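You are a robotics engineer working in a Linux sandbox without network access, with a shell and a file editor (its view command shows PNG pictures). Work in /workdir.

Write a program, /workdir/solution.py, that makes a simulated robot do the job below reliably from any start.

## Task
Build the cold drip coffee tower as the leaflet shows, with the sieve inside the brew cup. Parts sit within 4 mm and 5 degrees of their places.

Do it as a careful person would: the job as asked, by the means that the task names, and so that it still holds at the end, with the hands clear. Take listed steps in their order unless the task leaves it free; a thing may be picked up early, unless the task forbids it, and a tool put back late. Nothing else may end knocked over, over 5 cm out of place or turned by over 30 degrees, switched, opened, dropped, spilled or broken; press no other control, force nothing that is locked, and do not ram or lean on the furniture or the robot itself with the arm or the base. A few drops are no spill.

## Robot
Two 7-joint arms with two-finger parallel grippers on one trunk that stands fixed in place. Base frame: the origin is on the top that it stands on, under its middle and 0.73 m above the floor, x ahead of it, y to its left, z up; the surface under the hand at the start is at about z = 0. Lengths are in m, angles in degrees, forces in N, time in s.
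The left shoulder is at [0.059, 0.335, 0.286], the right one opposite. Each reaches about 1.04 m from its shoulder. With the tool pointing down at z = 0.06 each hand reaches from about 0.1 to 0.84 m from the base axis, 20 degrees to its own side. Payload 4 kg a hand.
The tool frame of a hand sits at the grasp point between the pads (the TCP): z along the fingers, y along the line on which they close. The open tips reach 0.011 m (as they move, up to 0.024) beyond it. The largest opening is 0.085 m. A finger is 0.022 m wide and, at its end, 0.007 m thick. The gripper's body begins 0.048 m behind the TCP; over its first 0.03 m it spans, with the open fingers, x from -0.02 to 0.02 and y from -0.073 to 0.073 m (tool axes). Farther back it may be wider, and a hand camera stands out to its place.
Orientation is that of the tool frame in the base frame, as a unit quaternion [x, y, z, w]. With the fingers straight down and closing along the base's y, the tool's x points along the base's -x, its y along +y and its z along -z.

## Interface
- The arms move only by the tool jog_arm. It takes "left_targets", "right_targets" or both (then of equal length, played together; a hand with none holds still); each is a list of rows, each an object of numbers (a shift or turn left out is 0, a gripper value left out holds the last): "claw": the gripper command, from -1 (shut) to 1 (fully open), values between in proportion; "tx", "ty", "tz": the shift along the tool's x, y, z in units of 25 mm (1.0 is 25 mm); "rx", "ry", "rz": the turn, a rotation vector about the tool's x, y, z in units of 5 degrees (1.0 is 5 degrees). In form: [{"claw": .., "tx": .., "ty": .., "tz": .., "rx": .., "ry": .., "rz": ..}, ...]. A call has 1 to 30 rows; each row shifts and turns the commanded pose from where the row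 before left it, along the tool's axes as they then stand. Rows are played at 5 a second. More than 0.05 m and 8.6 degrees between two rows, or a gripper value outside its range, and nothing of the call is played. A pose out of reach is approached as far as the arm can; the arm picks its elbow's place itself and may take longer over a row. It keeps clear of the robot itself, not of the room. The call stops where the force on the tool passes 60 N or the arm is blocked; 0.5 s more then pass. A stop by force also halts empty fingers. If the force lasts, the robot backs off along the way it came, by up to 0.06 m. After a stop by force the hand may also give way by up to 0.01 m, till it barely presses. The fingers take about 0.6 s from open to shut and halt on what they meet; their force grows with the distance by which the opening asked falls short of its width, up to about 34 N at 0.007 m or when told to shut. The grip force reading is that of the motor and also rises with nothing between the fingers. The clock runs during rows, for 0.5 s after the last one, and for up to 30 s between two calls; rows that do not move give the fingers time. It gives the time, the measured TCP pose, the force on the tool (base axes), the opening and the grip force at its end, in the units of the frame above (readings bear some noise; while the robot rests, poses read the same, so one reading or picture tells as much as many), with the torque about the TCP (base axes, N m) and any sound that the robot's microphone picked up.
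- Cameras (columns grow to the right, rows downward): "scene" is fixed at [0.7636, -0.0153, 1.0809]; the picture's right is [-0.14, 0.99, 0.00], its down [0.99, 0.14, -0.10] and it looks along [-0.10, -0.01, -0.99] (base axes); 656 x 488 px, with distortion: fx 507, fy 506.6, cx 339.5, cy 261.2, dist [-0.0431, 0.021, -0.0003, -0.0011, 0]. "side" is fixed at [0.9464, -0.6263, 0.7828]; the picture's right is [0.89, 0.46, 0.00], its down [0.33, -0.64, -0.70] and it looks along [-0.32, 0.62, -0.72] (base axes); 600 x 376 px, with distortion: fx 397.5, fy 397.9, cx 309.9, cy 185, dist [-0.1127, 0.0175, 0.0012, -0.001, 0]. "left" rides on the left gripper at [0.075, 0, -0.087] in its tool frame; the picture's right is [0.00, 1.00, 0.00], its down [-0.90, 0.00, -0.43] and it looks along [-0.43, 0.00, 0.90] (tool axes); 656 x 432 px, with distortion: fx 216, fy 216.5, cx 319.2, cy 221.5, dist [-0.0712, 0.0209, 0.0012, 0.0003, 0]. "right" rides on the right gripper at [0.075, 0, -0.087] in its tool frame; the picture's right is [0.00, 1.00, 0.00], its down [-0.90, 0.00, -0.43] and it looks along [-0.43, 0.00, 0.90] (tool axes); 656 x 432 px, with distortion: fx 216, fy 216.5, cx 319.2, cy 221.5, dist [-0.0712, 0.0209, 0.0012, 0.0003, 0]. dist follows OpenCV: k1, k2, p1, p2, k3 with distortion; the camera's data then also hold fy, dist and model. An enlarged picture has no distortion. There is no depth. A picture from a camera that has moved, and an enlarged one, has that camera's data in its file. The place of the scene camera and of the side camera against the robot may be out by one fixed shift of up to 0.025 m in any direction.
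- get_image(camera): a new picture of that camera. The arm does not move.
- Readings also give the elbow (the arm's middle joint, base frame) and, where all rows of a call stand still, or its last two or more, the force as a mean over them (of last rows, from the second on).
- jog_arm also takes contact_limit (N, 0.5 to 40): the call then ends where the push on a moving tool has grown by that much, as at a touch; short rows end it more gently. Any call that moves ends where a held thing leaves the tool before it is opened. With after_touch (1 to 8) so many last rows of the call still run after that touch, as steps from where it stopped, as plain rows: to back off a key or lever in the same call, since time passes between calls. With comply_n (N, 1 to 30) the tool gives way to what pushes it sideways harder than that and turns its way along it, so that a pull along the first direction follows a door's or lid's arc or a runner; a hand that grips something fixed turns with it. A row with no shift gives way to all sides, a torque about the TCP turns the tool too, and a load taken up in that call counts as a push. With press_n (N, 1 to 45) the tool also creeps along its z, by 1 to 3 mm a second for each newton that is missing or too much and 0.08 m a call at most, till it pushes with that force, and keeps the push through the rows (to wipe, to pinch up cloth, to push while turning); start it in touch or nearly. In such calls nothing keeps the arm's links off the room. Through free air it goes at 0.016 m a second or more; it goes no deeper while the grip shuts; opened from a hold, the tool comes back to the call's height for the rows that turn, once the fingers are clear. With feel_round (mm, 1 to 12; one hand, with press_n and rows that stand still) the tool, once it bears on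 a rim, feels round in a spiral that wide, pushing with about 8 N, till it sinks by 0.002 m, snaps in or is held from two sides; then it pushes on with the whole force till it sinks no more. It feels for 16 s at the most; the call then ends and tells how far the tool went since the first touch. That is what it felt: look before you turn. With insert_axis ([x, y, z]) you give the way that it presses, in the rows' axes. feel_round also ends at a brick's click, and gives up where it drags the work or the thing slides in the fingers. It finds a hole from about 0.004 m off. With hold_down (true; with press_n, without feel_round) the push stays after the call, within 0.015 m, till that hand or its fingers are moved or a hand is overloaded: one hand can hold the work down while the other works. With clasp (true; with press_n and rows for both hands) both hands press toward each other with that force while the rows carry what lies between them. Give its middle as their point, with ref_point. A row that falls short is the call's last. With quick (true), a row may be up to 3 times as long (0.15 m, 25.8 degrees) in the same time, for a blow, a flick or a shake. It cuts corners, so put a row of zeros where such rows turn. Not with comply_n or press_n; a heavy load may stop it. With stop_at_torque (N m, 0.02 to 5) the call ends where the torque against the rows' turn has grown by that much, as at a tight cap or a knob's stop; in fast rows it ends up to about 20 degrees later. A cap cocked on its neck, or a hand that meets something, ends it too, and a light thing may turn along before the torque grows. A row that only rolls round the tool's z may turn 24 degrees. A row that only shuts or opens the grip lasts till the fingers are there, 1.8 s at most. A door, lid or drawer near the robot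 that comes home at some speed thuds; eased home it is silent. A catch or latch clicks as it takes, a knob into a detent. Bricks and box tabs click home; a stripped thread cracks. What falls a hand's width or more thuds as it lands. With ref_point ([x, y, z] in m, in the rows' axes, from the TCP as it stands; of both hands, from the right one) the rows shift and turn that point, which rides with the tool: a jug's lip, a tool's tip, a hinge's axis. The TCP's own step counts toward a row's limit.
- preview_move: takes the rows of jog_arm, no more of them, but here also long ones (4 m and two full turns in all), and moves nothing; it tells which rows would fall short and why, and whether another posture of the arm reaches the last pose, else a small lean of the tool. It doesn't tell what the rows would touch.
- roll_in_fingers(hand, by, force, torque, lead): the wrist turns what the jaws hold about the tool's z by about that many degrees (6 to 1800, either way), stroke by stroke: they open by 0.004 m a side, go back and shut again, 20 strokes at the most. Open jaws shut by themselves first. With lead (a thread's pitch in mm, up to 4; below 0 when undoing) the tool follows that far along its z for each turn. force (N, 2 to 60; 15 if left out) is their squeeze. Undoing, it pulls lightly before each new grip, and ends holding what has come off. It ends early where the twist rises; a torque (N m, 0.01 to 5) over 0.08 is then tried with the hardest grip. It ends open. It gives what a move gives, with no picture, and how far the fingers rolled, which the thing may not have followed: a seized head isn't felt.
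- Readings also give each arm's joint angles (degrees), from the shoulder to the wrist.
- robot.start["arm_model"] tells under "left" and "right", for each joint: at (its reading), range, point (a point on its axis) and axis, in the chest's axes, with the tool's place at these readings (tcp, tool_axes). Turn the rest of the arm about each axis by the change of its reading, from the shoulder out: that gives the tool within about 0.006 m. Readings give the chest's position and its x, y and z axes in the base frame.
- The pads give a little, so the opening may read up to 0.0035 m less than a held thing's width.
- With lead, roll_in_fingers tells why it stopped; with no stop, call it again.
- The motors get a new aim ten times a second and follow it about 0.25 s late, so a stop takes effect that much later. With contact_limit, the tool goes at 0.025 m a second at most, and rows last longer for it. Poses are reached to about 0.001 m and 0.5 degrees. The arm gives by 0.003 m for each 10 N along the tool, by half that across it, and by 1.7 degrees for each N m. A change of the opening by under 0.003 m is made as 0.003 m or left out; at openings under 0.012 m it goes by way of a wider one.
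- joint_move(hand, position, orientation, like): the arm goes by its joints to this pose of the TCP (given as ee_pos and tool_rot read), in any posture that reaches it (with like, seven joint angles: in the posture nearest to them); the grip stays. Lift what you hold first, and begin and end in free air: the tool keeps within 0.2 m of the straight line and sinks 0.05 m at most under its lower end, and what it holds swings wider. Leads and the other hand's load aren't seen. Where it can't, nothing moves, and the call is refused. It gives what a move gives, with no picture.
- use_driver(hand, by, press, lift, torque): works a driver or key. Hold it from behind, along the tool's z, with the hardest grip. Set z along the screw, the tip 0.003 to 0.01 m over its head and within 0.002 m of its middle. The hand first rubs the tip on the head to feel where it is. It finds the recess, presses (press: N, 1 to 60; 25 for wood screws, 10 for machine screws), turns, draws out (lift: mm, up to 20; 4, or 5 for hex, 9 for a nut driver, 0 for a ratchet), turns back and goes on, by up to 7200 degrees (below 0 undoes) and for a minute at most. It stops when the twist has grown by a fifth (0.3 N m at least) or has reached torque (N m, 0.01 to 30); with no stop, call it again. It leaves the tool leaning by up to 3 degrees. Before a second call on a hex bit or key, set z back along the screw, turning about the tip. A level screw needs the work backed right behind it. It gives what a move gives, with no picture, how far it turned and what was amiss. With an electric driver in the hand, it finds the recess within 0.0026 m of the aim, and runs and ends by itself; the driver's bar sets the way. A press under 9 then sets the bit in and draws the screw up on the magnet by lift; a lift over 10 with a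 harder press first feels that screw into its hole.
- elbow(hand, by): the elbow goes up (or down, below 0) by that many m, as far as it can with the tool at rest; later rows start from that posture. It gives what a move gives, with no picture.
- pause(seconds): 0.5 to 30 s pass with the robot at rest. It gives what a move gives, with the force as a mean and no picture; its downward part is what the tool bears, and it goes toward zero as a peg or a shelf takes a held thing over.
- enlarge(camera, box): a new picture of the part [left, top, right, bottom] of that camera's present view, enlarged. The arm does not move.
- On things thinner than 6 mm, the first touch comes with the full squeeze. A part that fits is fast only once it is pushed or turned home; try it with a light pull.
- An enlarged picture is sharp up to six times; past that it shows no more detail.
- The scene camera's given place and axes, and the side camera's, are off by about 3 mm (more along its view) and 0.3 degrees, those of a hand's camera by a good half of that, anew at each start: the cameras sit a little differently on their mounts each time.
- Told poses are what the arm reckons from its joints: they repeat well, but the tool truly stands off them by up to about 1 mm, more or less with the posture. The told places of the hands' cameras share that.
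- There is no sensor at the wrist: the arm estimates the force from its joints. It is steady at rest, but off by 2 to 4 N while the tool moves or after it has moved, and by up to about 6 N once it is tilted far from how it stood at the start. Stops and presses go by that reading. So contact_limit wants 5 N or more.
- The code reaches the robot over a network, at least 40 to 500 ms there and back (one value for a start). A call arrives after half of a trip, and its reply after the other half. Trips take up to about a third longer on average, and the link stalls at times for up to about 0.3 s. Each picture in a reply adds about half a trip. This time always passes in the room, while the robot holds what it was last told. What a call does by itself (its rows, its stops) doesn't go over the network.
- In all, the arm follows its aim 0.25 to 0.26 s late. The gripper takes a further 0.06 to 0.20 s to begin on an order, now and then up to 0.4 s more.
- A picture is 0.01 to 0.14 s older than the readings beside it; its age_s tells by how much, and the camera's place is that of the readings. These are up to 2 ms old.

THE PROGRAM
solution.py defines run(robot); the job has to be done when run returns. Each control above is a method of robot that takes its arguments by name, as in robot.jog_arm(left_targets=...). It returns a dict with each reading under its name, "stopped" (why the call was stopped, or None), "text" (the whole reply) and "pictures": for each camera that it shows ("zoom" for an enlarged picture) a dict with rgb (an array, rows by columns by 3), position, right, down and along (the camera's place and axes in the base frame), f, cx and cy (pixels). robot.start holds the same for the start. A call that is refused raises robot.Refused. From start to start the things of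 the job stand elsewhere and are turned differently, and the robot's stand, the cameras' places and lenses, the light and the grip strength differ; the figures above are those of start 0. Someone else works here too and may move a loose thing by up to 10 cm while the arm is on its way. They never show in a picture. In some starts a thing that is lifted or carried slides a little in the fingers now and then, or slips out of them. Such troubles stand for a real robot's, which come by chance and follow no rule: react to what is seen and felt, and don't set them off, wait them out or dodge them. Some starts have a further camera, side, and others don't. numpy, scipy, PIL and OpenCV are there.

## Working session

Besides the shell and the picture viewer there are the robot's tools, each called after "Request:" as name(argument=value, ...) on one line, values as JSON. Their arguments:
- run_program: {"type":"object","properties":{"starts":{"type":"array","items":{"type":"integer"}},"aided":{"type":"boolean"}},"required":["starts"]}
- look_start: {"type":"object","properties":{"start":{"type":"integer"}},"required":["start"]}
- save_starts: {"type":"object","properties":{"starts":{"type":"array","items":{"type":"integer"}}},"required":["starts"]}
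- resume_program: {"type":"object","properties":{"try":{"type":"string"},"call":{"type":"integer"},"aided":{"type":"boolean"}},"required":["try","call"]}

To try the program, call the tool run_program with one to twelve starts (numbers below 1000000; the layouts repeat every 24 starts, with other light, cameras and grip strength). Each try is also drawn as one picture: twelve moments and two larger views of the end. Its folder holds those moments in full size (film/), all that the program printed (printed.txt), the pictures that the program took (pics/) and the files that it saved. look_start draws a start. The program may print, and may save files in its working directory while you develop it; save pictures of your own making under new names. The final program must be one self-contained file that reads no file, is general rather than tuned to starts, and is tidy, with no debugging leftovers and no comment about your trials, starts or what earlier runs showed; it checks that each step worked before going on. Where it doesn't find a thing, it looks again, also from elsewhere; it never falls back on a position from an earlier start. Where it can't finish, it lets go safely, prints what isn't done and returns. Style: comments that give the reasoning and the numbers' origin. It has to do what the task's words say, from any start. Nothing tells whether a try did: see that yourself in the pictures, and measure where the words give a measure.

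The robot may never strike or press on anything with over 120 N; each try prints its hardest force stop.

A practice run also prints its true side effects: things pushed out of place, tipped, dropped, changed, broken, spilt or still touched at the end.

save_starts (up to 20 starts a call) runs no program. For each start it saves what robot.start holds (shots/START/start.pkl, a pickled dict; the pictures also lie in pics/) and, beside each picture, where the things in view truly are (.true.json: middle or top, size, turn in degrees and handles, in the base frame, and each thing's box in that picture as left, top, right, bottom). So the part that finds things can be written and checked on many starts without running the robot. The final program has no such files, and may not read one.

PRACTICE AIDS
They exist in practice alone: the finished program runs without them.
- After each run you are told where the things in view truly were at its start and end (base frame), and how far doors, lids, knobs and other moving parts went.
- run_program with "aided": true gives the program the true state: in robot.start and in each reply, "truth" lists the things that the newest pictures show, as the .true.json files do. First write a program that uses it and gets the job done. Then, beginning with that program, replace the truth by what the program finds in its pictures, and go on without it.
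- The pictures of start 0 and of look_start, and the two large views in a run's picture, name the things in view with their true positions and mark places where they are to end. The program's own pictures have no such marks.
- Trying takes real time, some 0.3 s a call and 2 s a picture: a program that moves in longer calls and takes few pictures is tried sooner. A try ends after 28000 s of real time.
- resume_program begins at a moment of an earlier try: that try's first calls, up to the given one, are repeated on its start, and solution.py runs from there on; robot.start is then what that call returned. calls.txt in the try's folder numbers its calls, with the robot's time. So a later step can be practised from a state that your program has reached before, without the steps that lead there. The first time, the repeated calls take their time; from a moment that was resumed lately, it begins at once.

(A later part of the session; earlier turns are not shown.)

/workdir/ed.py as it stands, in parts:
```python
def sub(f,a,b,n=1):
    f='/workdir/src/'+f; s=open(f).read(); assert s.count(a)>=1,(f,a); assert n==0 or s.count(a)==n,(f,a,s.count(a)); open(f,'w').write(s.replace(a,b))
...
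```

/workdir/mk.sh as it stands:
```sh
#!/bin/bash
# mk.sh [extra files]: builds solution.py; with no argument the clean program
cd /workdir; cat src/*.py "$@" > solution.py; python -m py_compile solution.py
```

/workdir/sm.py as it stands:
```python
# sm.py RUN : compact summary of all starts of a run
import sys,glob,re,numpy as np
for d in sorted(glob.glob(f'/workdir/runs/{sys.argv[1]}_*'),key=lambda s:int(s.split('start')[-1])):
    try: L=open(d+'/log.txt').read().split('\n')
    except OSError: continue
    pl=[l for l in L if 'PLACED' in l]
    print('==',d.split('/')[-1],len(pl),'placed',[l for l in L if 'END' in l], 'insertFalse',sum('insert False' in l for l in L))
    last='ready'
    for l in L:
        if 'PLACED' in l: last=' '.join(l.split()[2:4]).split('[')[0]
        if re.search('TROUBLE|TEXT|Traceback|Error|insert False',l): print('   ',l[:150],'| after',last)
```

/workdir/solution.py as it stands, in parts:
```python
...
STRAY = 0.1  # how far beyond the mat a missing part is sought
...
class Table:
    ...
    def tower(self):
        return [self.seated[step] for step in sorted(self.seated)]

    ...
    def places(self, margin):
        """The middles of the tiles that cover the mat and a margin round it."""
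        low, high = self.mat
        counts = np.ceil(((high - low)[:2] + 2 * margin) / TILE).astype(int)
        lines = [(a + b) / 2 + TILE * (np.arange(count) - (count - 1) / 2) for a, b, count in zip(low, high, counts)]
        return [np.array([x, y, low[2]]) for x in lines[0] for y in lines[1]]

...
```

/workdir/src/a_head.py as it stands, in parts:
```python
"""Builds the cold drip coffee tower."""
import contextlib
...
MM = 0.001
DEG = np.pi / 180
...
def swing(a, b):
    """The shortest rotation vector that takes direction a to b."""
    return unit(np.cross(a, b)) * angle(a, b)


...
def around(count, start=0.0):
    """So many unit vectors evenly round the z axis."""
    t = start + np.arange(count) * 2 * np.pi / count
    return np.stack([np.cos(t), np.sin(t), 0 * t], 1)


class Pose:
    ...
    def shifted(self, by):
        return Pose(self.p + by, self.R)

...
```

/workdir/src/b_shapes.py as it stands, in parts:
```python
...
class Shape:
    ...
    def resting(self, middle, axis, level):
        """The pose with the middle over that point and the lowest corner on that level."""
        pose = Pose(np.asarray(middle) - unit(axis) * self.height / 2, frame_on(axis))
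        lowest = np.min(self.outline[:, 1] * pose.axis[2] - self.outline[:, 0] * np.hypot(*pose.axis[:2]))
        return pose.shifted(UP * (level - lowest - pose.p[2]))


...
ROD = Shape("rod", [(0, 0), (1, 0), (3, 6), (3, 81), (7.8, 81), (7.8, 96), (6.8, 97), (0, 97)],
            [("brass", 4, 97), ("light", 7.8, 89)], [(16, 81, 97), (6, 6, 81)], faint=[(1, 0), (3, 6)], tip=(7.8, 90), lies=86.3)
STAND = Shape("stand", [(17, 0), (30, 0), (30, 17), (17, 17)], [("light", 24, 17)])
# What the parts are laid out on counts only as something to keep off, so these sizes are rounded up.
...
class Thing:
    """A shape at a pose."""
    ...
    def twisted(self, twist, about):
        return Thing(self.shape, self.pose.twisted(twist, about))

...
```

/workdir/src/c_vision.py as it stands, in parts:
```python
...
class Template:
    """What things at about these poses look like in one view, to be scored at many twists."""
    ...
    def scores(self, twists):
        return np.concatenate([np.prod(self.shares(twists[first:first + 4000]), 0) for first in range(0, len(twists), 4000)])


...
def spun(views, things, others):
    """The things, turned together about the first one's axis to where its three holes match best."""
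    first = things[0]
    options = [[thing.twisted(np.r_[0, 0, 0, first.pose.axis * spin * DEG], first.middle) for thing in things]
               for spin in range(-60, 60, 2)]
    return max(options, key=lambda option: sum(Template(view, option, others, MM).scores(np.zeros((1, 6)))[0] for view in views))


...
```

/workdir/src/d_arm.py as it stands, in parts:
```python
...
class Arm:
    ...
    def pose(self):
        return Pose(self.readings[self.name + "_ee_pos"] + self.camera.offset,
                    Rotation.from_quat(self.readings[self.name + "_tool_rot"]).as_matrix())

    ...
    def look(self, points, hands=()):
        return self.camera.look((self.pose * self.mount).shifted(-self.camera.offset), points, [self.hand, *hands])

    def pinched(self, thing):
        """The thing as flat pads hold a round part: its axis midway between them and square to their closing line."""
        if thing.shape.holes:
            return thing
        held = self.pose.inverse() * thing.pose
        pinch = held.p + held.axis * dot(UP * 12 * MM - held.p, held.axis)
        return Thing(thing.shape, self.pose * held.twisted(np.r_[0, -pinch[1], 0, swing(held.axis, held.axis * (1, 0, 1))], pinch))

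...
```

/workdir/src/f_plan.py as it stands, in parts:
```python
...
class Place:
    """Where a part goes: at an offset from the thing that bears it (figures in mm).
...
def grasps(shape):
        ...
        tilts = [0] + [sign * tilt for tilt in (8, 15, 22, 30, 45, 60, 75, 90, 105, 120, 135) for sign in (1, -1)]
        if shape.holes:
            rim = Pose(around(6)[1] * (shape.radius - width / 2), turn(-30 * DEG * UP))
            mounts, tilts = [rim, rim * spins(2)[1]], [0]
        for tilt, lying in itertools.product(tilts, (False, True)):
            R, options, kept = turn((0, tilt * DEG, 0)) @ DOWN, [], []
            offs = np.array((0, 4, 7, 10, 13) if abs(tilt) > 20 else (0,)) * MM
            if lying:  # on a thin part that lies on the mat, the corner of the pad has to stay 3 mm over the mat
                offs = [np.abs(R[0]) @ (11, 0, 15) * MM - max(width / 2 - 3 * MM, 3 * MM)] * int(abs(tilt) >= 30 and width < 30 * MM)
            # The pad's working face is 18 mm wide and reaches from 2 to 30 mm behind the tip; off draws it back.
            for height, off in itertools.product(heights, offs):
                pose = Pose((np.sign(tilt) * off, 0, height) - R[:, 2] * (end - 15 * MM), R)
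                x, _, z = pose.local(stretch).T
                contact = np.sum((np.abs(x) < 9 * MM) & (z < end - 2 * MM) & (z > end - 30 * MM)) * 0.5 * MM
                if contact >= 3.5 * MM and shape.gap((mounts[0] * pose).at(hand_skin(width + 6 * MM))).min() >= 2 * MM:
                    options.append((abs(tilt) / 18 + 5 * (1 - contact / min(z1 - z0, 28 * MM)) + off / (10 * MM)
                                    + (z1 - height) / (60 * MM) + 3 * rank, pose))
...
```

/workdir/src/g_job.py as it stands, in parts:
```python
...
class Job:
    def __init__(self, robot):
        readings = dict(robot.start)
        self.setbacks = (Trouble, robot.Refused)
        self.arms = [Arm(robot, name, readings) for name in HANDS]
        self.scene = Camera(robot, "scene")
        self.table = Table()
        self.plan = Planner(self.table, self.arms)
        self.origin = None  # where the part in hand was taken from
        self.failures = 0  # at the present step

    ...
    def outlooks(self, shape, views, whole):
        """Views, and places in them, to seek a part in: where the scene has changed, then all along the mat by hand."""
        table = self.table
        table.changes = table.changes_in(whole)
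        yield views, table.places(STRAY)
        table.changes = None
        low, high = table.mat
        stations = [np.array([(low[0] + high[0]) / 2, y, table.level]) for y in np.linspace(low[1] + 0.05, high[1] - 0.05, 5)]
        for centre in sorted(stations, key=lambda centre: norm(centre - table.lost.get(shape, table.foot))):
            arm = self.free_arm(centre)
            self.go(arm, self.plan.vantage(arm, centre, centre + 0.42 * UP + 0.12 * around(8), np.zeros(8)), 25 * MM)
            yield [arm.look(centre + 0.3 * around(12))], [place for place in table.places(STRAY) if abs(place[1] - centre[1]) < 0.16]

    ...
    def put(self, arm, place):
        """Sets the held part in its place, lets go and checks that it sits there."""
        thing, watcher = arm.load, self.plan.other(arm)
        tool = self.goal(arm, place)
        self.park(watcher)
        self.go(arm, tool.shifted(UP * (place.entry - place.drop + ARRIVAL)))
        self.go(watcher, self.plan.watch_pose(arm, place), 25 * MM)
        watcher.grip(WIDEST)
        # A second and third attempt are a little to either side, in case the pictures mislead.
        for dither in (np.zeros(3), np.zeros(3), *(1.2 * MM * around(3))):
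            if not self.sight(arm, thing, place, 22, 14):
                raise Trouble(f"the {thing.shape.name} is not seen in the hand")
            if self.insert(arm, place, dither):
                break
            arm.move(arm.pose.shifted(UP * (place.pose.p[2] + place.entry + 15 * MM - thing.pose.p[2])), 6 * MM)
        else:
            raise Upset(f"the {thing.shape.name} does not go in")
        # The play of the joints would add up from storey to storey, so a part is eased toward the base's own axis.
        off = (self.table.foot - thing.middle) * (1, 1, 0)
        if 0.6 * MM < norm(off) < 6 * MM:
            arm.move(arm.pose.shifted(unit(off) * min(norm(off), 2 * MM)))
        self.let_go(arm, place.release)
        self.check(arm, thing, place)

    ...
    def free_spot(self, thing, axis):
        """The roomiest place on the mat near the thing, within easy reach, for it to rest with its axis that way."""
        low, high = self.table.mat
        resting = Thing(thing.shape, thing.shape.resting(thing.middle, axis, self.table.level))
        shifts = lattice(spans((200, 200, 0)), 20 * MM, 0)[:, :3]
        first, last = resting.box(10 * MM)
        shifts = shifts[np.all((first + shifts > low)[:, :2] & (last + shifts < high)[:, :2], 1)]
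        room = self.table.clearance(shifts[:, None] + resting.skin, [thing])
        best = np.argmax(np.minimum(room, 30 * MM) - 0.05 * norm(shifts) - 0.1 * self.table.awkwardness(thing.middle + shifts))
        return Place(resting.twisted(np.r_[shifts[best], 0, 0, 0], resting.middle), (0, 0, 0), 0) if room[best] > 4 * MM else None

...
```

```bash
cd /workdir && grep -v "confirm\|SNAP\|locate" runs/031_start179/log.txt | cut -c1-210 | head -70
```

```text
 218.4     ELBOW left 20 -> 20 tool moved 0.1 mm 0.11 deg dt 7.7 
 218.4       TRUTH long post [ 695. -295.   85.] tilt 0
 218.4       TRUTH wooden ring [ 525. -245.   23.] tilt 0
 218.4       TRUTH wooden ring [525. 395.  23.] tilt 0
 222.5     ELBOW left 13 -> 13 tool moved 0.2 mm 0.00 deg dt 1.0 
 226.1     ELBOW left 13 -> 13 tool moved 0.0 mm 0.00 deg dt 3.6 
 230.3     ELBOW left 16 -> 11 tool moved 0.3 mm 0.11 deg dt 1.3 
 234.1     ELBOW left 13 -> 6 tool moved 0.5 mm 0.16 deg dt 1.5 
 234.1   inspected stand [479.3 239.6   9.1] tilt 2.5 0.56
 234.1   VERIFY True stand [479.3 239.6   9.1] tilt 2.5
 234.1 CHOOSE ('left', 'reservoir [689.  302.6  37.7] tilt 90.0', 'tilt 60', array([-10.48,   0.  ,  98.51]), 'slack', 0.008, 'cost 5.50') 1.4s
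 236.8   grip left 76.0 -> 76.4 0.0
 243.3     ELBOW left -24 -> -4 tool moved 0.6 mm 0.00 deg dt 3.6 
 245.4   inspected reservoir [689.1 302.2  37.7] tilt 90.0 0.70
 254.4   feel left left 0.5 F [-1.  -3.7  1.4] j [  28   44   12  116   97   21 -107] 
 257.2   grip left 0.0 -> 58.7 34.3
 272.5     ELBOW right -16 -> -4 tool moved 0.3 mm 0.00 deg dt 1.4 
 273.4   grip right 85.0 -> 85.1 0.1
 282.1   feel left left 1.3 F [ 0.3 -2.7  1.3] j [ 36  58 -13  87  52  91  23] 
 282.1   insert True miss 1.4
 283.9   grip left 66.7 -> 66.9 0.0
 288.6   LIKE sight reservoir 0.57 agr 0.59 marks [439, 343]
 290.8     ELBOW left 14 -> 5 tool moved 1.0 mm 0.16 deg dt 2.2 
 299.3     move right [ 0.42 -0.52  0.34] err 2.3 mm 0.38 deg j [-20  13  10  86  -2  81  60] pred [  1  81 -59] strain 0.00
 299.3 CHOOSE ('right', 'carafe [ 485.4 -114.2    7.7] tilt 0.0', 'tilt 8', array([ 0.94,  0.  , 85.71]), 'slack', 0.008, 'cost 0.49') 0.3s
 303.4   grip right 62.0 -> 61.9 0.1
 306.7       TRUTH coffee tower leaflet [236. -38. 133.] tilt 0
 308.8   inspected carafe [ 483.1 -116.     8.1] tilt 0.5 0.78
 315.2   feel right left 0.4 F [0.9 0.6 0.9] j [ 14  36 -12 100   0  41  74] 
 317.9   grip right 0.0 -> 44.8 34.3
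 327.7   grip left 85.0 -> 84.7 0.0
 338.9   feel right left 0.3 F [-0.1  0.6  0.1] j [35 50 -5 65 -2 60 46] 
 338.9   insert True miss 0.8
 341.6   grip right 52.8 -> 53.2 0.1
 346.2   LIKE sight carafe 0.80 agr 0.80 marks [315, 327]
 346.2 PLACED carafe [549.7  74.4  27.7] tilt 0.0 off [ 0.06 -0.31] cpu 12 real 362
 354.7 CHOOSE ('right', 'long post [ 693.7 -172.7    7.7] tilt 0.0', 'tilt 8', array([  1.29,   0.  , 124.15]), 'slack', 0.008, 'cost 0.69') 0.5s
 358.6   grip right 38.0 -> 38.0 0.0
 364.0   inspected long post [ 694.6 -174.8    8.4] tilt 0.2 0.86
 370.3   feel right left 0.6 F [ 0.4  0.4 -0.5] j [ 15  50   8  61 -12  63  40] 
 374.7   grip right 0.0 -> 22.0 34.8
 388.5   grip left 85.0 -> 84.7 0.1
 399.1   feel right left 0.3 F [-0.2 -0.1  2.2] j [ 41  46  13  71 -10  56   3] 
 399.1   insert True miss 0.8
 401.3   grip right 30.0 -> 30.4 0.0
 405.9   LIKE sight long post 0.73 agr 0.80 marks [96, 141]
 405.9 PLACED long post [579.7  22.1  13.7] tilt 0.0 off [ 30.16 -52.21] cpu 5 real 445
 414.6 END real 456 rss 316 MB
```

```bash
cd /workdir && ./mk.sh dev/hook.py; rm -rf runs/00* runs/01[0-3]*
```

```text
(no output)
```

Request:
run_program(starts=[168,172,139,140,141,142], aided=true)

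```text
start 168: the program ran to its end; ended at 1187 s after 786 calls; force stops 0; side effects: none; picture: runs/032_start168/film.png
truly, at the start (base frame, m): long post middle [0.695, -0.275, 0.085], turned 90.0 degrees; short post middle [0.695, 0.225, 0.058], turned 90.0 degrees; long post middle [0.695, -0.335, 0.085], turned 90.0 degrees; short post middle [0.695, 0.285, 0.058], turned 90.0 degrees; long post middle [0.695, -0.395, 0.085], turned 90.0 degrees; short post middle [0.695, 0.345, 0.058], turned 90.0 degrees; wooden ring middle [0.525, -0.345, 0.023], turned 90.0 degrees; wooden ring middle [0.525, 0.295, 0.023], turned 90.0 degrees; small carafe middle [0.498, -0.217, 0.049], turned 110.0 degrees; steel brew cup middle [0.59, -0.19, 0.038], turned 90.0 degrees; coffee sieve middle [0.675, -0.218, 0.03], turned -175.0 degrees; white drip dish middle [0.616, 0.116, 0.019], turned -119.0 degrees; blue water reservoir middle [0.567, 0.088, 0.041], turned 167.0 degrees; reservoir lid middle [0.719, 0.133, 0.018], turned -106.0 degrees; brass valve rod middle [0.704, 0.026, 0.057], turned 90.0 degrees; coffee tower leaflet middle [0.246, -0.155, 0.133], turned 95.0 degrees
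truly, at the end (base frame, m): long post middle [0.58, 0.027, 0.09], turned 112.0 degrees; short post middle [0.49, -0.026, 0.202], turned 61.0 degrees; long post middle [0.58, -0.077, 0.09], turned 150.0 degrees; short post middle [0.58, -0.076, 0.202], turned 105.0 degrees; long post middle [0.49, -0.025, 0.09], turned 121.0 degrees; short post middle [0.579, 0.027, 0.202], turned 52.0 degrees; wooden ring middle [0.549, -0.025, 0.148], turned 90.0 degrees; wooden ring middle [0.549, -0.025, 0.242], turned 90.0 degrees; small carafe middle [0.55, -0.025, 0.069], turned 112.0 degrees; steel brew cup middle [0.55, -0.025, 0.15], turned 105.0 degrees; coffee sieve middle [0.549, -0.024, 0.146], turned -154.0 degrees; white drip dish middle [0.549, -0.024, 0.184], turned 165.0 degrees; blue water reservoir middle [0.549, -0.024, 0.269], turned -151.0 degrees; reservoir lid middle [0.549, -0.024, 0.324], turned -99.0 degrees; brass valve rod middle [0.55, -0.024, 0.302], turned 120.0 degrees
Trouble: the carafe was not between the fingers.
The tower is built.

start 172: the program ran to its end; ended at 1298 s after 769 calls; force stops 0; side effects: none; picture: runs/032_start172/film.png
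truly, at the start (base frame, m): long post middle [0.695, -0.175, 0.085], turned 90.0 degrees; short post middle [0.695, 0.325, 0.058], turned 90.0 degrees; long post middle [0.695, -0.235, 0.085], turned 90.0 degrees; short post middle [0.695, 0.385, 0.058], turned 90.0 degrees; long post middle [0.695, -0.295, 0.085], turned 90.0 degrees; short post middle [0.695, 0.445, 0.058], turned 90.0 degrees; wooden ring middle [0.525, -0.245, 0.023], turned 90.0 degrees; wooden ring middle [0.525, 0.395, 0.023], turned 90.0 degrees; small carafe middle [0.488, -0.105, 0.049], turned 33.0 degrees; steel brew cup middle [0.614, -0.06, 0.038], turned 17.0 degrees; coffee sieve middle [0.695, -0.075, 0.03], turned 90.0 degrees; white drip dish middle [0.59, 0.24, 0.019], turned 90.0 degrees; blue water reservoir middle [0.502, 0.167, 0.047], turned 51.0 degrees; reservoir lid middle [0.701, 0.003, 0.018], turned -173.0 degrees; brass valve rod middle [0.704, 0.126, 0.057], turned 90.0 degrees; coffee tower leaflet middle [0.182, 0.006, 0.133], turned 87.0 degrees
truly, at the end (base frame, m): long post middle [0.58, 0.023, 0.09], turned 75.0 degrees; short post middle [0.58, 0.127, 0.202], turned 38.0 degrees; long post middle [0.58, 0.127, 0.09], turned 162.0 degrees; short post middle [0.49, 0.075, 0.202], turned 60.0 degrees; long post middle [0.49, 0.075, 0.09], turned 127.0 degrees; short post middle [0.581, 0.023, 0.202], turned 29.0 degrees; wooden ring middle [0.55, 0.075, 0.242], turned -30.0 degrees; wooden ring middle [0.55, 0.075, 0.148], turned -30.0 degrees; small carafe middle [0.55, 0.074, 0.069], turned 54.0 degrees; steel brew cup middle [0.551, 0.075, 0.15], turned -6.0 degrees; coffee sieve middle [0.551, 0.074, 0.146], turned 115.0 degrees; white drip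 dish middle [0.55, 0.075, 0.184], turned 75.0 degrees; blue water reservoir middle [0.55, 0.075, 0.269], turned 116.0 degrees; reservoir lid middle [0.551, 0.075, 0.324], turned 165.0 degrees; brass valve rod middle [0.551, 0.074, 0.302], turned 127.0 degrees
The tower is built.

start 139: the program ran to its end; ended at 1080 s after 712 calls; force stops 0; side effects: none; picture: runs/032_start139/film.png
truly, at the start (base frame, m): long post middle [0.695, -0.275, 0.085], turned 90.0 degrees; short post middle [0.695, 0.225, 0.058], turned 90.0 degrees; long post middle [0.695, -0.335, 0.085], turned 90.0 degrees; short post middle [0.695, 0.285, 0.058], turned 90.0 degrees; long post middle [0.695, -0.395, 0.085], turned 90.0 degrees; short post middle [0.695, 0.345, 0.058], turned 90.0 degrees; wooden ring middle [0.525, -0.345, 0.023], turned 90.0 degrees; wooden ring middle [0.525, 0.295, 0.023], turned 90.0 degrees; small carafe middle [0.502, -0.206, 0.049], turned -79.0 degrees; steel brew cup middle [0.59, -0.19, 0.038], turned 90.0 degrees; coffee sieve middle [0.676, -0.075, 0.03], turned 65.0 degrees; white drip dish middle [0.562, 0.17, 0.019], turned -175.0 degrees; blue water reservoir middle [0.48, 0.14, 0.061], turned 90.0 degrees; reservoir lid middle [0.665, 0.16, 0.018], turned -167.0 degrees; brass valve rod middle [0.704, 0.026, 0.057], turned 90.0 degrees; coffee tower leaflet middle [0.275, -0.228, 0.133], turned 89.0 degrees
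truly, at the end (base frame, m): long post middle [0.58, 0.027, 0.09], turned 119.0 degrees; short post middle [0.58, -0.076, 0.202], turned 22.0 degrees; long post middle [0.58, -0.077, 0.09], turned 150.0 degrees; short post middle [0.49, -0.025, 0.202], turned 60.0 degrees; long post middle [0.49, -0.025, 0.09], turned 128.0 degrees; short post middle [0.579, 0.027, 0.202], turned 91.0 degrees; wooden ring middle [0.549, -0.024, 0.148], turned -150.0 degrees; wooden ring middle [0.55, -0.025, 0.242], turned 90.0 degrees; small carafe middle [0.55, -0.025, 0.069], turned -57.0 degrees; steel brew cup middle [0.549, -0.025, 0.15], turned 105.0 degrees; coffee sieve middle [0.549, -0.024, 0.146], turned 83.0 degrees; white drip dish middle [0.55, -0.024, 0.184], turned 163.0 degrees; blue water reservoir middle [0.549, -0.024, 0.269], turned 15.0 degrees; reservoir lid middle [0.549, -0.024, 0.324], turned -152.0 degrees; brass valve rod middle [0.549, -0.024, 0.302], turned 113.0 degrees; coffee tower leaflet middle [0.275, -0.228, 0.133], turned 89.0 degrees
The tower is built.

start 140: the program ran to its end; ended at 1070 s after 719 calls; force stops 0; side effects: none; picture: runs/032_start140/film.png
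truly, at the start (base frame, m): long post middle [0.695, -0.175, 0.085], turned 90.0 degrees; short post middle [0.695, 0.325, 0.058], turned 90.0 degrees; long post middle [0.695, -0.235, 0.085], turned 90.0 degrees; short post middle [0.695, 0.385, 0.058], turned 90.0 degrees; long post middle [0.695, -0.295, 0.085], turned 90.0 degrees; short post middle [0.695, 0.445, 0.058], turned 90.0 degrees; wooden ring middle [0.525, -0.245, 0.023], turned 90.0 degrees; wooden ring middle [0.525, 0.395, 0.023], turned 90.0 degrees; small carafe middle [0.48, -0.09, 0.049], turned 90.0 degrees; steel brew cup middle [0.568, -0.094, 0.038], turned 64.0 degrees; coffee sieve middle [0.661, -0.115, 0.03], turned -84.0 degrees; white drip dish middle [0.573, 0.223, 0.019], turned -45.0 degrees; blue water reservoir middle [0.48, 0.24, 0.061], turned 90.0 degrees; reservoir lid middle [0.695, 0.225, 0.018], turned 90.0 degrees; brass valve rod middle [0.704, 0.126, 0.057], turned 90.0 degrees; coffee tower leaflet middle [0.294, -0.061, 0.133], turned 89.0 degrees
truly, at the end (base frame, m): long post middle [0.58, 0.127, 0.09], turned 113.0 degrees; short post middle [0.58, 0.024, 0.202], turned 37.0 degrees; long post middle [0.58, 0.023, 0.09], turned 82.0 degrees; short post middle [0.58, 0.127, 0.202], turned 67.0 degrees; long post middle [0.49, 0.075, 0.09], turned 127.0 degrees; short post middle [0.489, 0.075, 0.202], turned -95.0 degrees; wooden ring middle [0.55, 0.075, 0.242], turned -30.0 degrees; wooden ring middle [0.55, 0.075, 0.148], turned -30.0 degrees; small carafe middle [0.55, 0.075, 0.069], turned 105.0 degrees; steel brew cup middle [0.55, 0.075, 0.15], turned 85.0 degrees; coffee sieve middle [0.551, 0.076, 0.146], turned -63.0 degrees; white drip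 dish middle [0.55, 0.074, 0.184], turned -58.0 degrees; blue water reservoir middle [0.549, 0.076, 0.269], turned 28.0 degrees; reservoir lid middle [0.549, 0.075, 0.324], turned 74.0 degrees; brass valve rod middle [0.55, 0.075, 0.302], turned 127.0 degrees
Trouble: the short post slipped out of the fingers.
The tower is built.

start 141: the program ran to its end; ended at 1295 s after 833 calls; force stops 0; side effects: none; picture: runs/032_start141/film.png
truly, at the start (base frame, m): long post middle [0.695, -0.275, 0.085], turned 90.0 degrees; short post middle [0.695, 0.225, 0.058], turned 90.0 degrees; long post middle [0.695, -0.335, 0.085], turned 90.0 degrees; short post middle [0.695, 0.285, 0.058], turned 90.0 degrees; long post middle [0.695, -0.395, 0.085], turned 90.0 degrees; short post middle [0.695, 0.345, 0.058], turned 90.0 degrees; wooden ring middle [0.525, -0.345, 0.023], turned 90.0 degrees; wooden ring middle [0.525, 0.295, 0.023], turned 90.0 degrees; small carafe middle [0.488, -0.185, 0.049], turned -22.0 degrees; steel brew cup middle [0.604, -0.176, 0.038], turned 45.0 degrees; coffee sieve middle [0.676, -0.031, 0.03], turned 117.0 degrees; white drip dish middle [0.615, 0.155, 0.019], turned -54.0 degrees; blue water reservoir middle [0.48, 0.14, 0.061], turned 90.0 degrees; reservoir lid middle [0.721, 0.15, 0.018], turned 46.0 degrees; brass valve rod middle [0.704, 0.026, 0.057], turned 90.0 degrees; tower base middle [0.55, -0.025, 0.021], turned 90.0 degrees
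truly, at the end (base frame, m): long post middle [0.49, -0.025, 0.09], turned 112.0 degrees; short post middle [0.58, -0.077, 0.202], turned 22.0 degrees; long post middle [0.58, -0.077, 0.09], turned 83.0 degrees; short post middle [0.49, -0.025, 0.202], turned 60.0 degrees; long post middle [0.58, 0.027, 0.09], turned 128.0 degrees; short post middle [0.579, 0.027, 0.202], turned 91.0 degrees; wooden ring middle [0.55, -0.026, 0.148], turned -150.0 degrees; wooden ring middle [0.55, -0.025, 0.242], turned 90.0 degrees; small carafe middle [0.55, -0.025, 0.069], turned -13.0 degrees; steel brew cup middle [0.55, -0.025, 0.15], turned 29.0 degrees; coffee sieve middle [0.549, -0.024, 0.146], turned 130.0 degrees; white drip dish middle [0.55, -0.024, 0.184], turned -76.0 degrees; blue water reservoir middle [0.55, -0.025, 0.269], turned 22.0 degrees; reservoir lid middle [0.55, -0.024, 0.324], turned 53.0 degrees; brass valve rod middle [0.55, -0.025, 0.302], turned 105.0 degrees; coffee tower leaflet middle [0.246, -0.202, 0.133], turned 91.0 degrees
Trouble: the carafe slipped out of the fingers.
Trouble: the cup slipped out of the fingers.
Trouble: the ring slipped out of the fingers.
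Trouble: the rod slipped out of the fingers.
The tower is built.

start 142: the program ran to its end; ended at 1449 s after 824 calls; force stops 0; side effects: none; picture: runs/032_start142/film.png
truly, at the start (base frame, m): long post middle [0.695, -0.275, 0.085], turned 90.0 degrees; short post middle [0.695, 0.225, 0.058], turned 90.0 degrees; long post middle [0.695, -0.335, 0.085], turned 90.0 degrees; short post middle [0.695, 0.285, 0.058], turned 90.0 degrees; long post middle [0.695, -0.395, 0.085], turned 90.0 degrees; short post middle [0.695, 0.345, 0.058], turned 90.0 degrees; wooden ring middle [0.525, -0.345, 0.023], turned 90.0 degrees; wooden ring middle [0.525, 0.295, 0.023], turned 90.0 degrees; small carafe middle [0.493, -0.163, 0.049], turned 7.0 degrees; steel brew cup middle [0.589, -0.165, 0.038], turned -105.0 degrees; coffee sieve middle [0.691, -0.052, 0.03], turned -115.0 degrees; white drip dish middle [0.573, 0.157, 0.019], turned -175.0 degrees; blue water reservoir middle [0.48, 0.14, 0.061], turned 90.0 degrees; reservoir lid middle [0.679, 0.092, 0.018], turned -81.0 degrees; brass valve rod middle [0.704, 0.026, 0.057], turned 90.0 degrees; coffee tower leaflet middle [0.268, -0.211, 0.133], turned 83.0 degrees
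truly, at the end (base frame, m): long post middle [0.49, -0.025, 0.09], turned 113.0 degrees; short post middle [0.58, -0.077, 0.202], turned 29.0 degrees; long post middle [0.58, -0.077, 0.09], turned 85.0 degrees; short post middle [0.49, -0.025, 0.202], turned 54.0 degrees; long post middle [0.58, 0.027, 0.09], turned 128.0 degrees; short post middle [0.58, 0.027, 0.202], turned 91.0 degrees; wooden ring middle [0.55, -0.025, 0.148], turned 90.0 degrees; wooden ring middle [0.55, -0.024, 0.242], turned -150.0 degrees; small carafe middle [0.55, -0.025, 0.069], turned 15.0 degrees; steel brew cup middle [0.55, -0.025, 0.15], turned 0.0 degrees; coffee sieve middle [0.55, -0.026, 0.146], turned -50.0 degrees; white drip dish middle [0.549, -0.024, 0.184], turned 162.0 degrees; blue water reservoir middle [0.549, -0.024, 0.269], turned 137.0 degrees; reservoir lid middle [0.549, -0.024, 0.324], turned -58.0 degrees; brass valve rod middle [0.549, -0.025, 0.302], turned 113.0 degrees; coffee tower leaflet middle [0.268, -0.211, 0.133], turned 83.0 degrees
Trouble: the sieve has just been moved.
Trouble: the sieve slipped out of the fingers.
Trouble: the reservoir slipped out of the fingers.
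The tower is built.
```

```bash
cd /workdir && python sm.py 032 | cut -c1-150 | uniq -f1 | head -40; grep -h ELBOW runs/032*/log.txt | awk '{n++; if ($6>15||$6<-15) b++; if ($9>1.5) m++; t+=$14} END {print n,b,m,t}'; grep -h ELBOW runs/032*/log.txt | awk '$6>25||$6<-25||$9>1.5' | head -12 | cut -c1-150
```

```text
== 032_start139 15 placed ['1079.8 END real 1627 rss 440 MB'] insertFalse 0
      14.6 TEXT UNWIND right [121.7, -29.5, 75.4, 97.6, 28.5, 90.4, 131.9] [-25.4, 13.1, 3.2, 85.4, -0.5, 81.4, 58.7] [ 0.42 -0.52  0.34] time_s: 14.6
== 032_start140 15 placed ['1070.4 END real 1643 rss 452 MB'] insertFalse 0
     588.9 TROUBLE the short post slipped out of the fingers | after dish 
== 032_start141 15 placed ['1295.0 END real 1918 rss 444 MB'] insertFalse 0
     106.5 TROUBLE the carafe slipped out of the fingers | after ready
     485.9 TROUBLE the cup slipped out of the fingers | after ring 
     926.8 TROUBLE the ring slipped out of the fingers | after short post
    1167.9 TROUBLE the rod slipped out of the fingers | after lid 
== 032_start142 15 placed ['1449.3 END real 2146 rss 447 MB'] insertFalse 1
     581.4 TROUBLE the sieve has just been moved | after cup 
     605.3 TROUBLE the sieve is not where it was seen | after cup 
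     638.1 TROUBLE the sieve slipped out of the fingers | after cup 
    1134.1 TROUBLE the reservoir slipped out of the fingers | after ring 
    1378.4   insert False miss 10.9 | after lid 
== 032_start168 15 placed ['1186.5 END real 1729 rss 454 MB'] insertFalse 0
     193.4 TROUBLE the carafe was not between the fingers | after ready
== 032_start172 15 placed ['1298.2 END real 1842 rss 447 MB'] insertFalse 0
95 5 1 147.9
 695.8     ELBOW right 14 -> 6 tool moved 2.1 mm 0.25 deg dt 1.4 
```

```bash
cd /workdir && cp -r src old/src_032; grep -v "confirm\|SNAP" runs/032_start168/log.txt | awk '$1>170 && $1<235' | cut -c1-170; echo; grep -v "confirm\|SNAP" runs/032_start142/log.txt | awk '($1>1355 && $1<1420)||($1>575&&$1<615)' | cut -c1-170
```

```text
 170.6     move right [ 0.42 -0.52  0.34] err 2.4 mm 0.44 deg j [-20  13  10  85  -2  82  61] pred [  2  82 -60] strain 0.00
 170.6 CHOOSE ('right', 'carafe [ 498.9 -213.8    8.3] tilt 0.0', 'tilt 0', array([ 0.  ,  0.  , 85.77]), 'slack', 0.008, 'cost 0.05') 0.3s
 174.2   grip right 62.0 -> 62.5 0.1
 179.3   locate d012 carafe [ 498.3 -216.6    8.1] tilt 0.4 moved [-0.47 -3.01 -0.13] 0.4deg agr [0.9  0.87] shifts [0. 0. 0.] [0. 0. 0.] 0.3s
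 179.3   inspected carafe [ 498.3 -216.6    8.1] tilt 0.4 0.88
 184.2   locate d013 carafe [ 498.  -216.5    8.9] tilt 0.4 moved [-0.22  0.06  0.71] 0.0deg agr [0.92] shifts [0. 0. 0.] 0.0s
 187.4   feel right left 0.7 F [1.3 0.  0.9] j [ 14  35  -1 102   0  44   1] 
 187.4       TRUTH small carafe [ 487. -145.   49.] tilt 0
 189.6   grip right 0.0 -> 0.0 21.3
 190.8   grip right 62.0 -> 61.9 0.1
 193.4 TROUBLE the carafe was not between the fingers
 196.5     move right [ 0.42 -0.52  0.34] err 2.1 mm 0.48 deg j [-23  13   7  86  -1  82  59] pred [  1  82 -58] strain 0.00
 196.5 FIND d014 carafe 15.4s scene changes 2613
 196.5       carafe [ 488.5 -142.8    8.3] tilt 0.0 0.85 credit [1.]
 196.5       carafe [ 491.6 -139.4   11.8] tilt 2.3 0.66 credit [1.]
 196.5       carafe [ 485.3 -147.7   15.4] tilt 7.9 0.60 credit [1.]
 196.5       carafe [ 484.5 -148.8   16.9] tilt 9.5 0.60 credit [1.]
 196.5       carafe [ 511.  -112.6   73.9] tilt 124.8 0.60 credit [1.]
 219.2   locate d015 carafe [ 487.8 -145.3    8.9] tilt 0.2 moved [-0.69 -2.38  0.65] 0.2deg agr [0.9  0.88] shifts [0. 0. 0.] [0. 0. 0.] 0.3s
 219.2   inspected carafe [ 487.8 -145.3    8.9] tilt 0.2 0.89
 219.2   VERIFY True carafe [ 487.8 -145.3    8.9] tilt 0.2
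 219.2 CHOOSE ('right', 'carafe [ 487.8 -145.3    8.9] tilt 0.2', 'tilt 0', array([ 0.  ,  0.  , 85.77]), 'slack', 0.008, 'cost 0.05') 0.0s
 220.6   grip right 62.0 -> 61.9 0.1
 224.6   locate d016 carafe [ 487.7 -145.3    8.2] tilt 0.3 moved [-0.11  0.03 -0.76] 0.1deg agr [0.9  0.84] shifts [0. 0. 0.] [0. 0. 0.] 0.3s
 224.6   inspected carafe [ 487.7 -145.3    8.2] tilt 0.3 0.87
 229.3   locate d017 carafe [ 487.9 -145.4    8.8] tilt 0.3 moved [ 0.25 -0.03  0.63] 0.0deg agr [0.91] shifts [0. 0. 0.] 0.0s
 232.6   feel right left 1.1 F [2.7 0.2 0.9] j [ 21  36  -4 100   4  45   3] 

 576.5       TRUTH coffee sieve [ 688. -105.   30.] tilt 0
 578.8   locate d042 sieve [691.3 -53.    8.1] tilt 0.1 moved [ 0.18  0.91 -0.32] 0.0deg agr [0.27] shifts [0. 0. 0.] 0.0s
 581.4 TROUBLE the sieve has just been moved
 586.7     move right [ 0.42 -0.52  0.34] err 3.2 mm 0.51 deg j [-29  13  -1  86   0  81  58] pred [ -1  81 -56] strain 0.00
 586.7 FIND d043 sieve 9.7s scene changes 3758
 586.7       sieve [ 693.  -110.4   50. ] tilt 152.4 0.75 credit [1.]
 586.7       sieve [ 693.  -110.3   50.1] tilt 152.8 0.74 credit [1.]
 586.7       sieve [ 686.3 -104.7    8.5] tilt 0.0 0.74 credit [1.]
 586.7       sieve [ 692.3 -109.6   52.2] tilt 180.0 0.73 credit [1.]
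 586.7       sieve [ 692.6 -109.5   52.6] tilt 170.5 0.73 credit [1.]
 602.9     move right [ 0.64 -0.17  0.19] err 2.3 mm 0.27 deg j [  4  39 -10  75  -5  56  19] pred [  3  56 -18] strain 0.00
 605.3   locate d044 sieve [ 687.8 -104.8   14.2] tilt 177.1 moved [ 0.22 -0.16  0.03] 0.7deg agr [0.87 0.84] shifts [0. 0. 0.] [0. 0. 0.] 0.2s
 605.3   locate d045 sieve [ 706.2 -110.7   30. ] tilt 111.0 moved [-0.17  0.02  0.  ] 0.2deg agr [0.31 0.22] shifts [0. 0. 0.] [0. 0. 0.] 0.1s
 605.3 TROUBLE the sieve is not where it was seen
 605.3   VERIFY False sieve [ 693.  -110.4   50. ] tilt 152.4
 611.3   locate d046 sieve [ 687.6 -105.3    8.4] tilt 0.4 moved [ 1.46 -0.52 -0.15] 0.4deg agr [0.81 0.63] shifts [0. 0. 0.] [0. 0. 0.] 0.2s
 611.3   inspected sieve [ 687.6 -105.3    8.4] tilt 0.4 0.67
 611.3   VERIFY True sieve [ 687.6 -105.3    8.4] tilt 0.4
 611.3 CHOOSE ('right', 'sieve [ 687.6 -105.3    8.4] tilt 0.4', 'tilt 0', array([ 0.  ,  0.  , 61.48]), 'slack', 0.008, 'cost 3.11') 4.9s
1358.3   grip right 85.0 -> 85.1 0.0
1358.3   locate d106 rod [548.5 -23.5 365.5] tilt 0.1 moved [-0.09 -0.23  0.41] 0.1deg agr [0.76 0.67] shifts [ 0.09 -0.09 -0.43] [0.34 0.78 0.98] 0.2s
1362.7   locate d107 rod [549.2 -24.3 340.1] tilt 0.3 moved [-0.16 -0.38 -0.19] 0.3deg agr [0.78 0.61] shifts [-0.03 -0.01 -0.18] [0.42 0.58 0.9 ] 0.2s
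1378.4   feel left left 0.6 F [-2.3 -2.   0.5] j [ 50  19  22  82 -12  51  12] 
1378.4   locate d108 rod [541.9 -18.5 247.1] tilt 4.2 moved [-4.68  1.77 -6.22] 4.3deg agr [0.78 0.57] shifts [-0.87 -0.75 -0.07] [0.11 0.11 0.58] 0.2s
1378.4   insert False miss 10.9
1385.8       TRUTH brass valve rod [549. -24. 403.] tilt 1
1385.8   locate d109 rod [549.2 -23.3 352.2] tilt 0.6 moved [ 3.57 -3.15  4.22] 4.5deg agr [0.84 0.65] shifts [-0.05 -0.15  0.21] [0.52 0.86 0.76] 0.2s
1392.2   locate d110 rod [548.8 -23.7 339.7] tilt 0.6 moved [-0.24 -0.27 -0.51] 0.3deg agr [0.83 0.64] shifts [-0.02  0.03 -0.11] [0.64 0.9  0.75] 0.2s
1408.0   feel left left 0.9 F [-0.8 -1.8 -2.2] j [ 50  19  22  80 -13  53  12] 
1408.0   locate d111 rod [548.4 -23.2 254.3] tilt 0.2 moved [-0.25 -0.37  0.46] 0.2deg agr [0.81 0.45] shifts [ 0.07  0.04 -0.2 ] [0.53 0.57 0.91] 0.2s
1408.0   insert True miss 1.4
1412.5   grip left 24.0 -> 24.3 0.1
1417.5   locate d112 rod [549.1 -24.8 254.4] tilt 0.3 moved [-0.03 -0.81  1.17] 0.3deg agr [0.78 0.6 ] shifts [-0.21  0.2   0.09] [0.57 0.47 0.91] 0.2s
1417.5   LIKE sight rod 0.66 agr 0.67 marks [75, 105]
1417.5 PLACED rod [549.3 -24.8 253.2] tilt 0.0 off [-0.3   0.01] cpu 14 real 2118
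```

```bash
cd /workdir && ./mk.sh && awk 'length>128 {print FILENAME":"FNR": "length}' src/*.py; python -m pyflakes solution.py 2>&1 | head; python - <<'E'
import ast,re,collections
s=open('/workdir/solution.py').read(); t=ast.parse(s)
names=[n.name for n in ast.walk(t) if isinstance(n,(ast.FunctionDef,ast.ClassDef))]+[x.id for n in t.body if isinstance(n,ast.Assign) for tg in n.targets for x in ast.walk(tg) if isinstance(x,ast.Name)]
attrs={n.attr for n in ast.walk(t) if isinstance(n,ast.Attribute) and isinstance(n.ctx,ast.Store)}
loads=collections.Counter([n.attr for n in ast.walk(t) if isinstance(n,ast.Attribute) and isinstance(n.ctx,ast.Load)]+[n.id for n in ast.walk(t) if isinstance(n,ast.Name) and isinstance(n.ctx,ast.Load)])
print([n for n in set(names)|attrs if not loads[n] and not n.startswith('__')])
print(collections.Counter(min(len(l)//5*5,140) for l in s.split('\n') if len(l)>=120))
E
grep -n -i -w "start\|starts\|trial\|run\|runs\|seen in\|debug" solution.py | grep "#\|\"\"\"" | cut -c1-170
```

```text
src/b_shapes.py:139: 129
src/c_vision.py:311: 129
src/d_arm.py:106: 131
src/f_plan.py:47: 133
src/g_job.py:149: 133
src/g_job.py:452: 130
python3.13: No module named pyflakes
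['run']
Counter({120: 33, 125: 11, 130: 4})
1615:            # From above, a tilt is seen only roughly, so the search starts wide, led by the colours, and closes in.
```

```bash
cd /workdir && cat > e1.py <<'E'
from ed import *
sub('a_head.py','"""Builds the cold drip coffee tower."""','''"""Builds the cold drip coffee tower, in the order of the leaflet's steps.

Every part is a turned shape of known size, so it is found and measured by laying its edges on those in the pictures.
The scene camera finds the parts and keeps track of them. The hands' cameras, calibrated on the tower's base, measure a
part before it is gripped, and again against the tower while one hand holds it and the other watches from the side.
The joints leave under 1 mm of play, so each part is lined up by sight and lowered slowly, with a stop at a touch.

Stock is taken anew before each step. A part that has been moved, has slipped or has toppled is sought and taken again.
Lengths are in m and angles in radians, except where a docstring or a factor MM or DEG says otherwise.
"""''')
sub('b_shapes.py','''[(16, 81, 97), (6, 6, 81)], faint=[(1, 0), (3, 6)], tip=(7.8, 90), lies=86.3)''','''[(16, 81, 97), (6, 6, 81)], faint=[(1, 0), (3, 6)],
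            tip=(7.8, 90), lies=86.3)''')
sub('c_vision.py','''    return max(options, key=lambda option: sum(Template(view, option, others, MM).scores(np.zeros((1, 6)))[0] for view in views))''',
'''    scores = [sum(Template(view, option, others, MM).scores(np.zeros((1, 6)))[0] for view in views) for option in options]
    return options[np.argmax(scores)]''')
sub('d_arm.py','''        return Thing(thing.shape, self.pose * held.twisted(np.r_[0, -pinch[1], 0, swing(held.axis, held.axis * (1, 0, 1))], pinch))''',
'''        twist = np.r_[0, -pinch[1], 0, swing(held.axis, held.axis * (1, 0, 1))]
        return Thing(thing.shape, self.pose * held.twisted(twist, pinch))''')
sub('f_plan.py','''                offs = [np.abs(R[0]) @ (11, 0, 15) * MM - max(width / 2 - 3 * MM, 3 * MM)] * int(abs(tilt) >= 30 and width < 30 * MM)''',
'''                corner = np.abs(R[0]) @ (11, 0, 15) * MM
                offs = [corner - max(width / 2 - 3 * MM, 3 * MM)] if abs(tilt) >= 30 and width < 30 * MM else []''')
sub('g_job.py','''            yield [arm.look(centre + 0.3 * around(12))], [place for place in table.places(STRAY) if abs(place[1] - centre[1]) < 0.16]''',
'''            places = [place for place in table.places(STRAY) if abs(place[1] - centre[1]) < 0.16]
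            yield [arm.look(centre + 0.3 * around(12))], places''')
sub('g_job.py','''        return Place(resting.twisted(np.r_[shifts[best], 0, 0, 0], resting.middle), (0, 0, 0), 0) if room[best] > 4 * MM else None''',
'''        spot = Thing(thing.shape, resting.pose.shifted(shifts[best]))
        return Place(spot, (0, 0, 0), 0) if room[best] > 4 * MM else None''')
sub('g_job.py','''        self.setbacks = (Trouble, robot.Refused)''','''        self.setbacks = (Trouble, robot.Refused, ValueError)  # the last from a fit that has nothing to go on''')
sub('g_job.py','''# A second and third attempt are a little to either side, in case the pictures mislead.
        for dither in (np.zeros(3), np.zeros(3), *(1.2 * MM * around(3))):''','''# The later attempts are to the side by about a joint's play and chamfer, in case the pictures mislead.
        for dither in (np.zeros(3), np.zeros(3), *(1.2 * MM * around(3))):''')
E
python e1.py && ./mk.sh && awk 'length>128' solution.py | wc -l; cp solution.py old/final_a.py
```

```text
0
```

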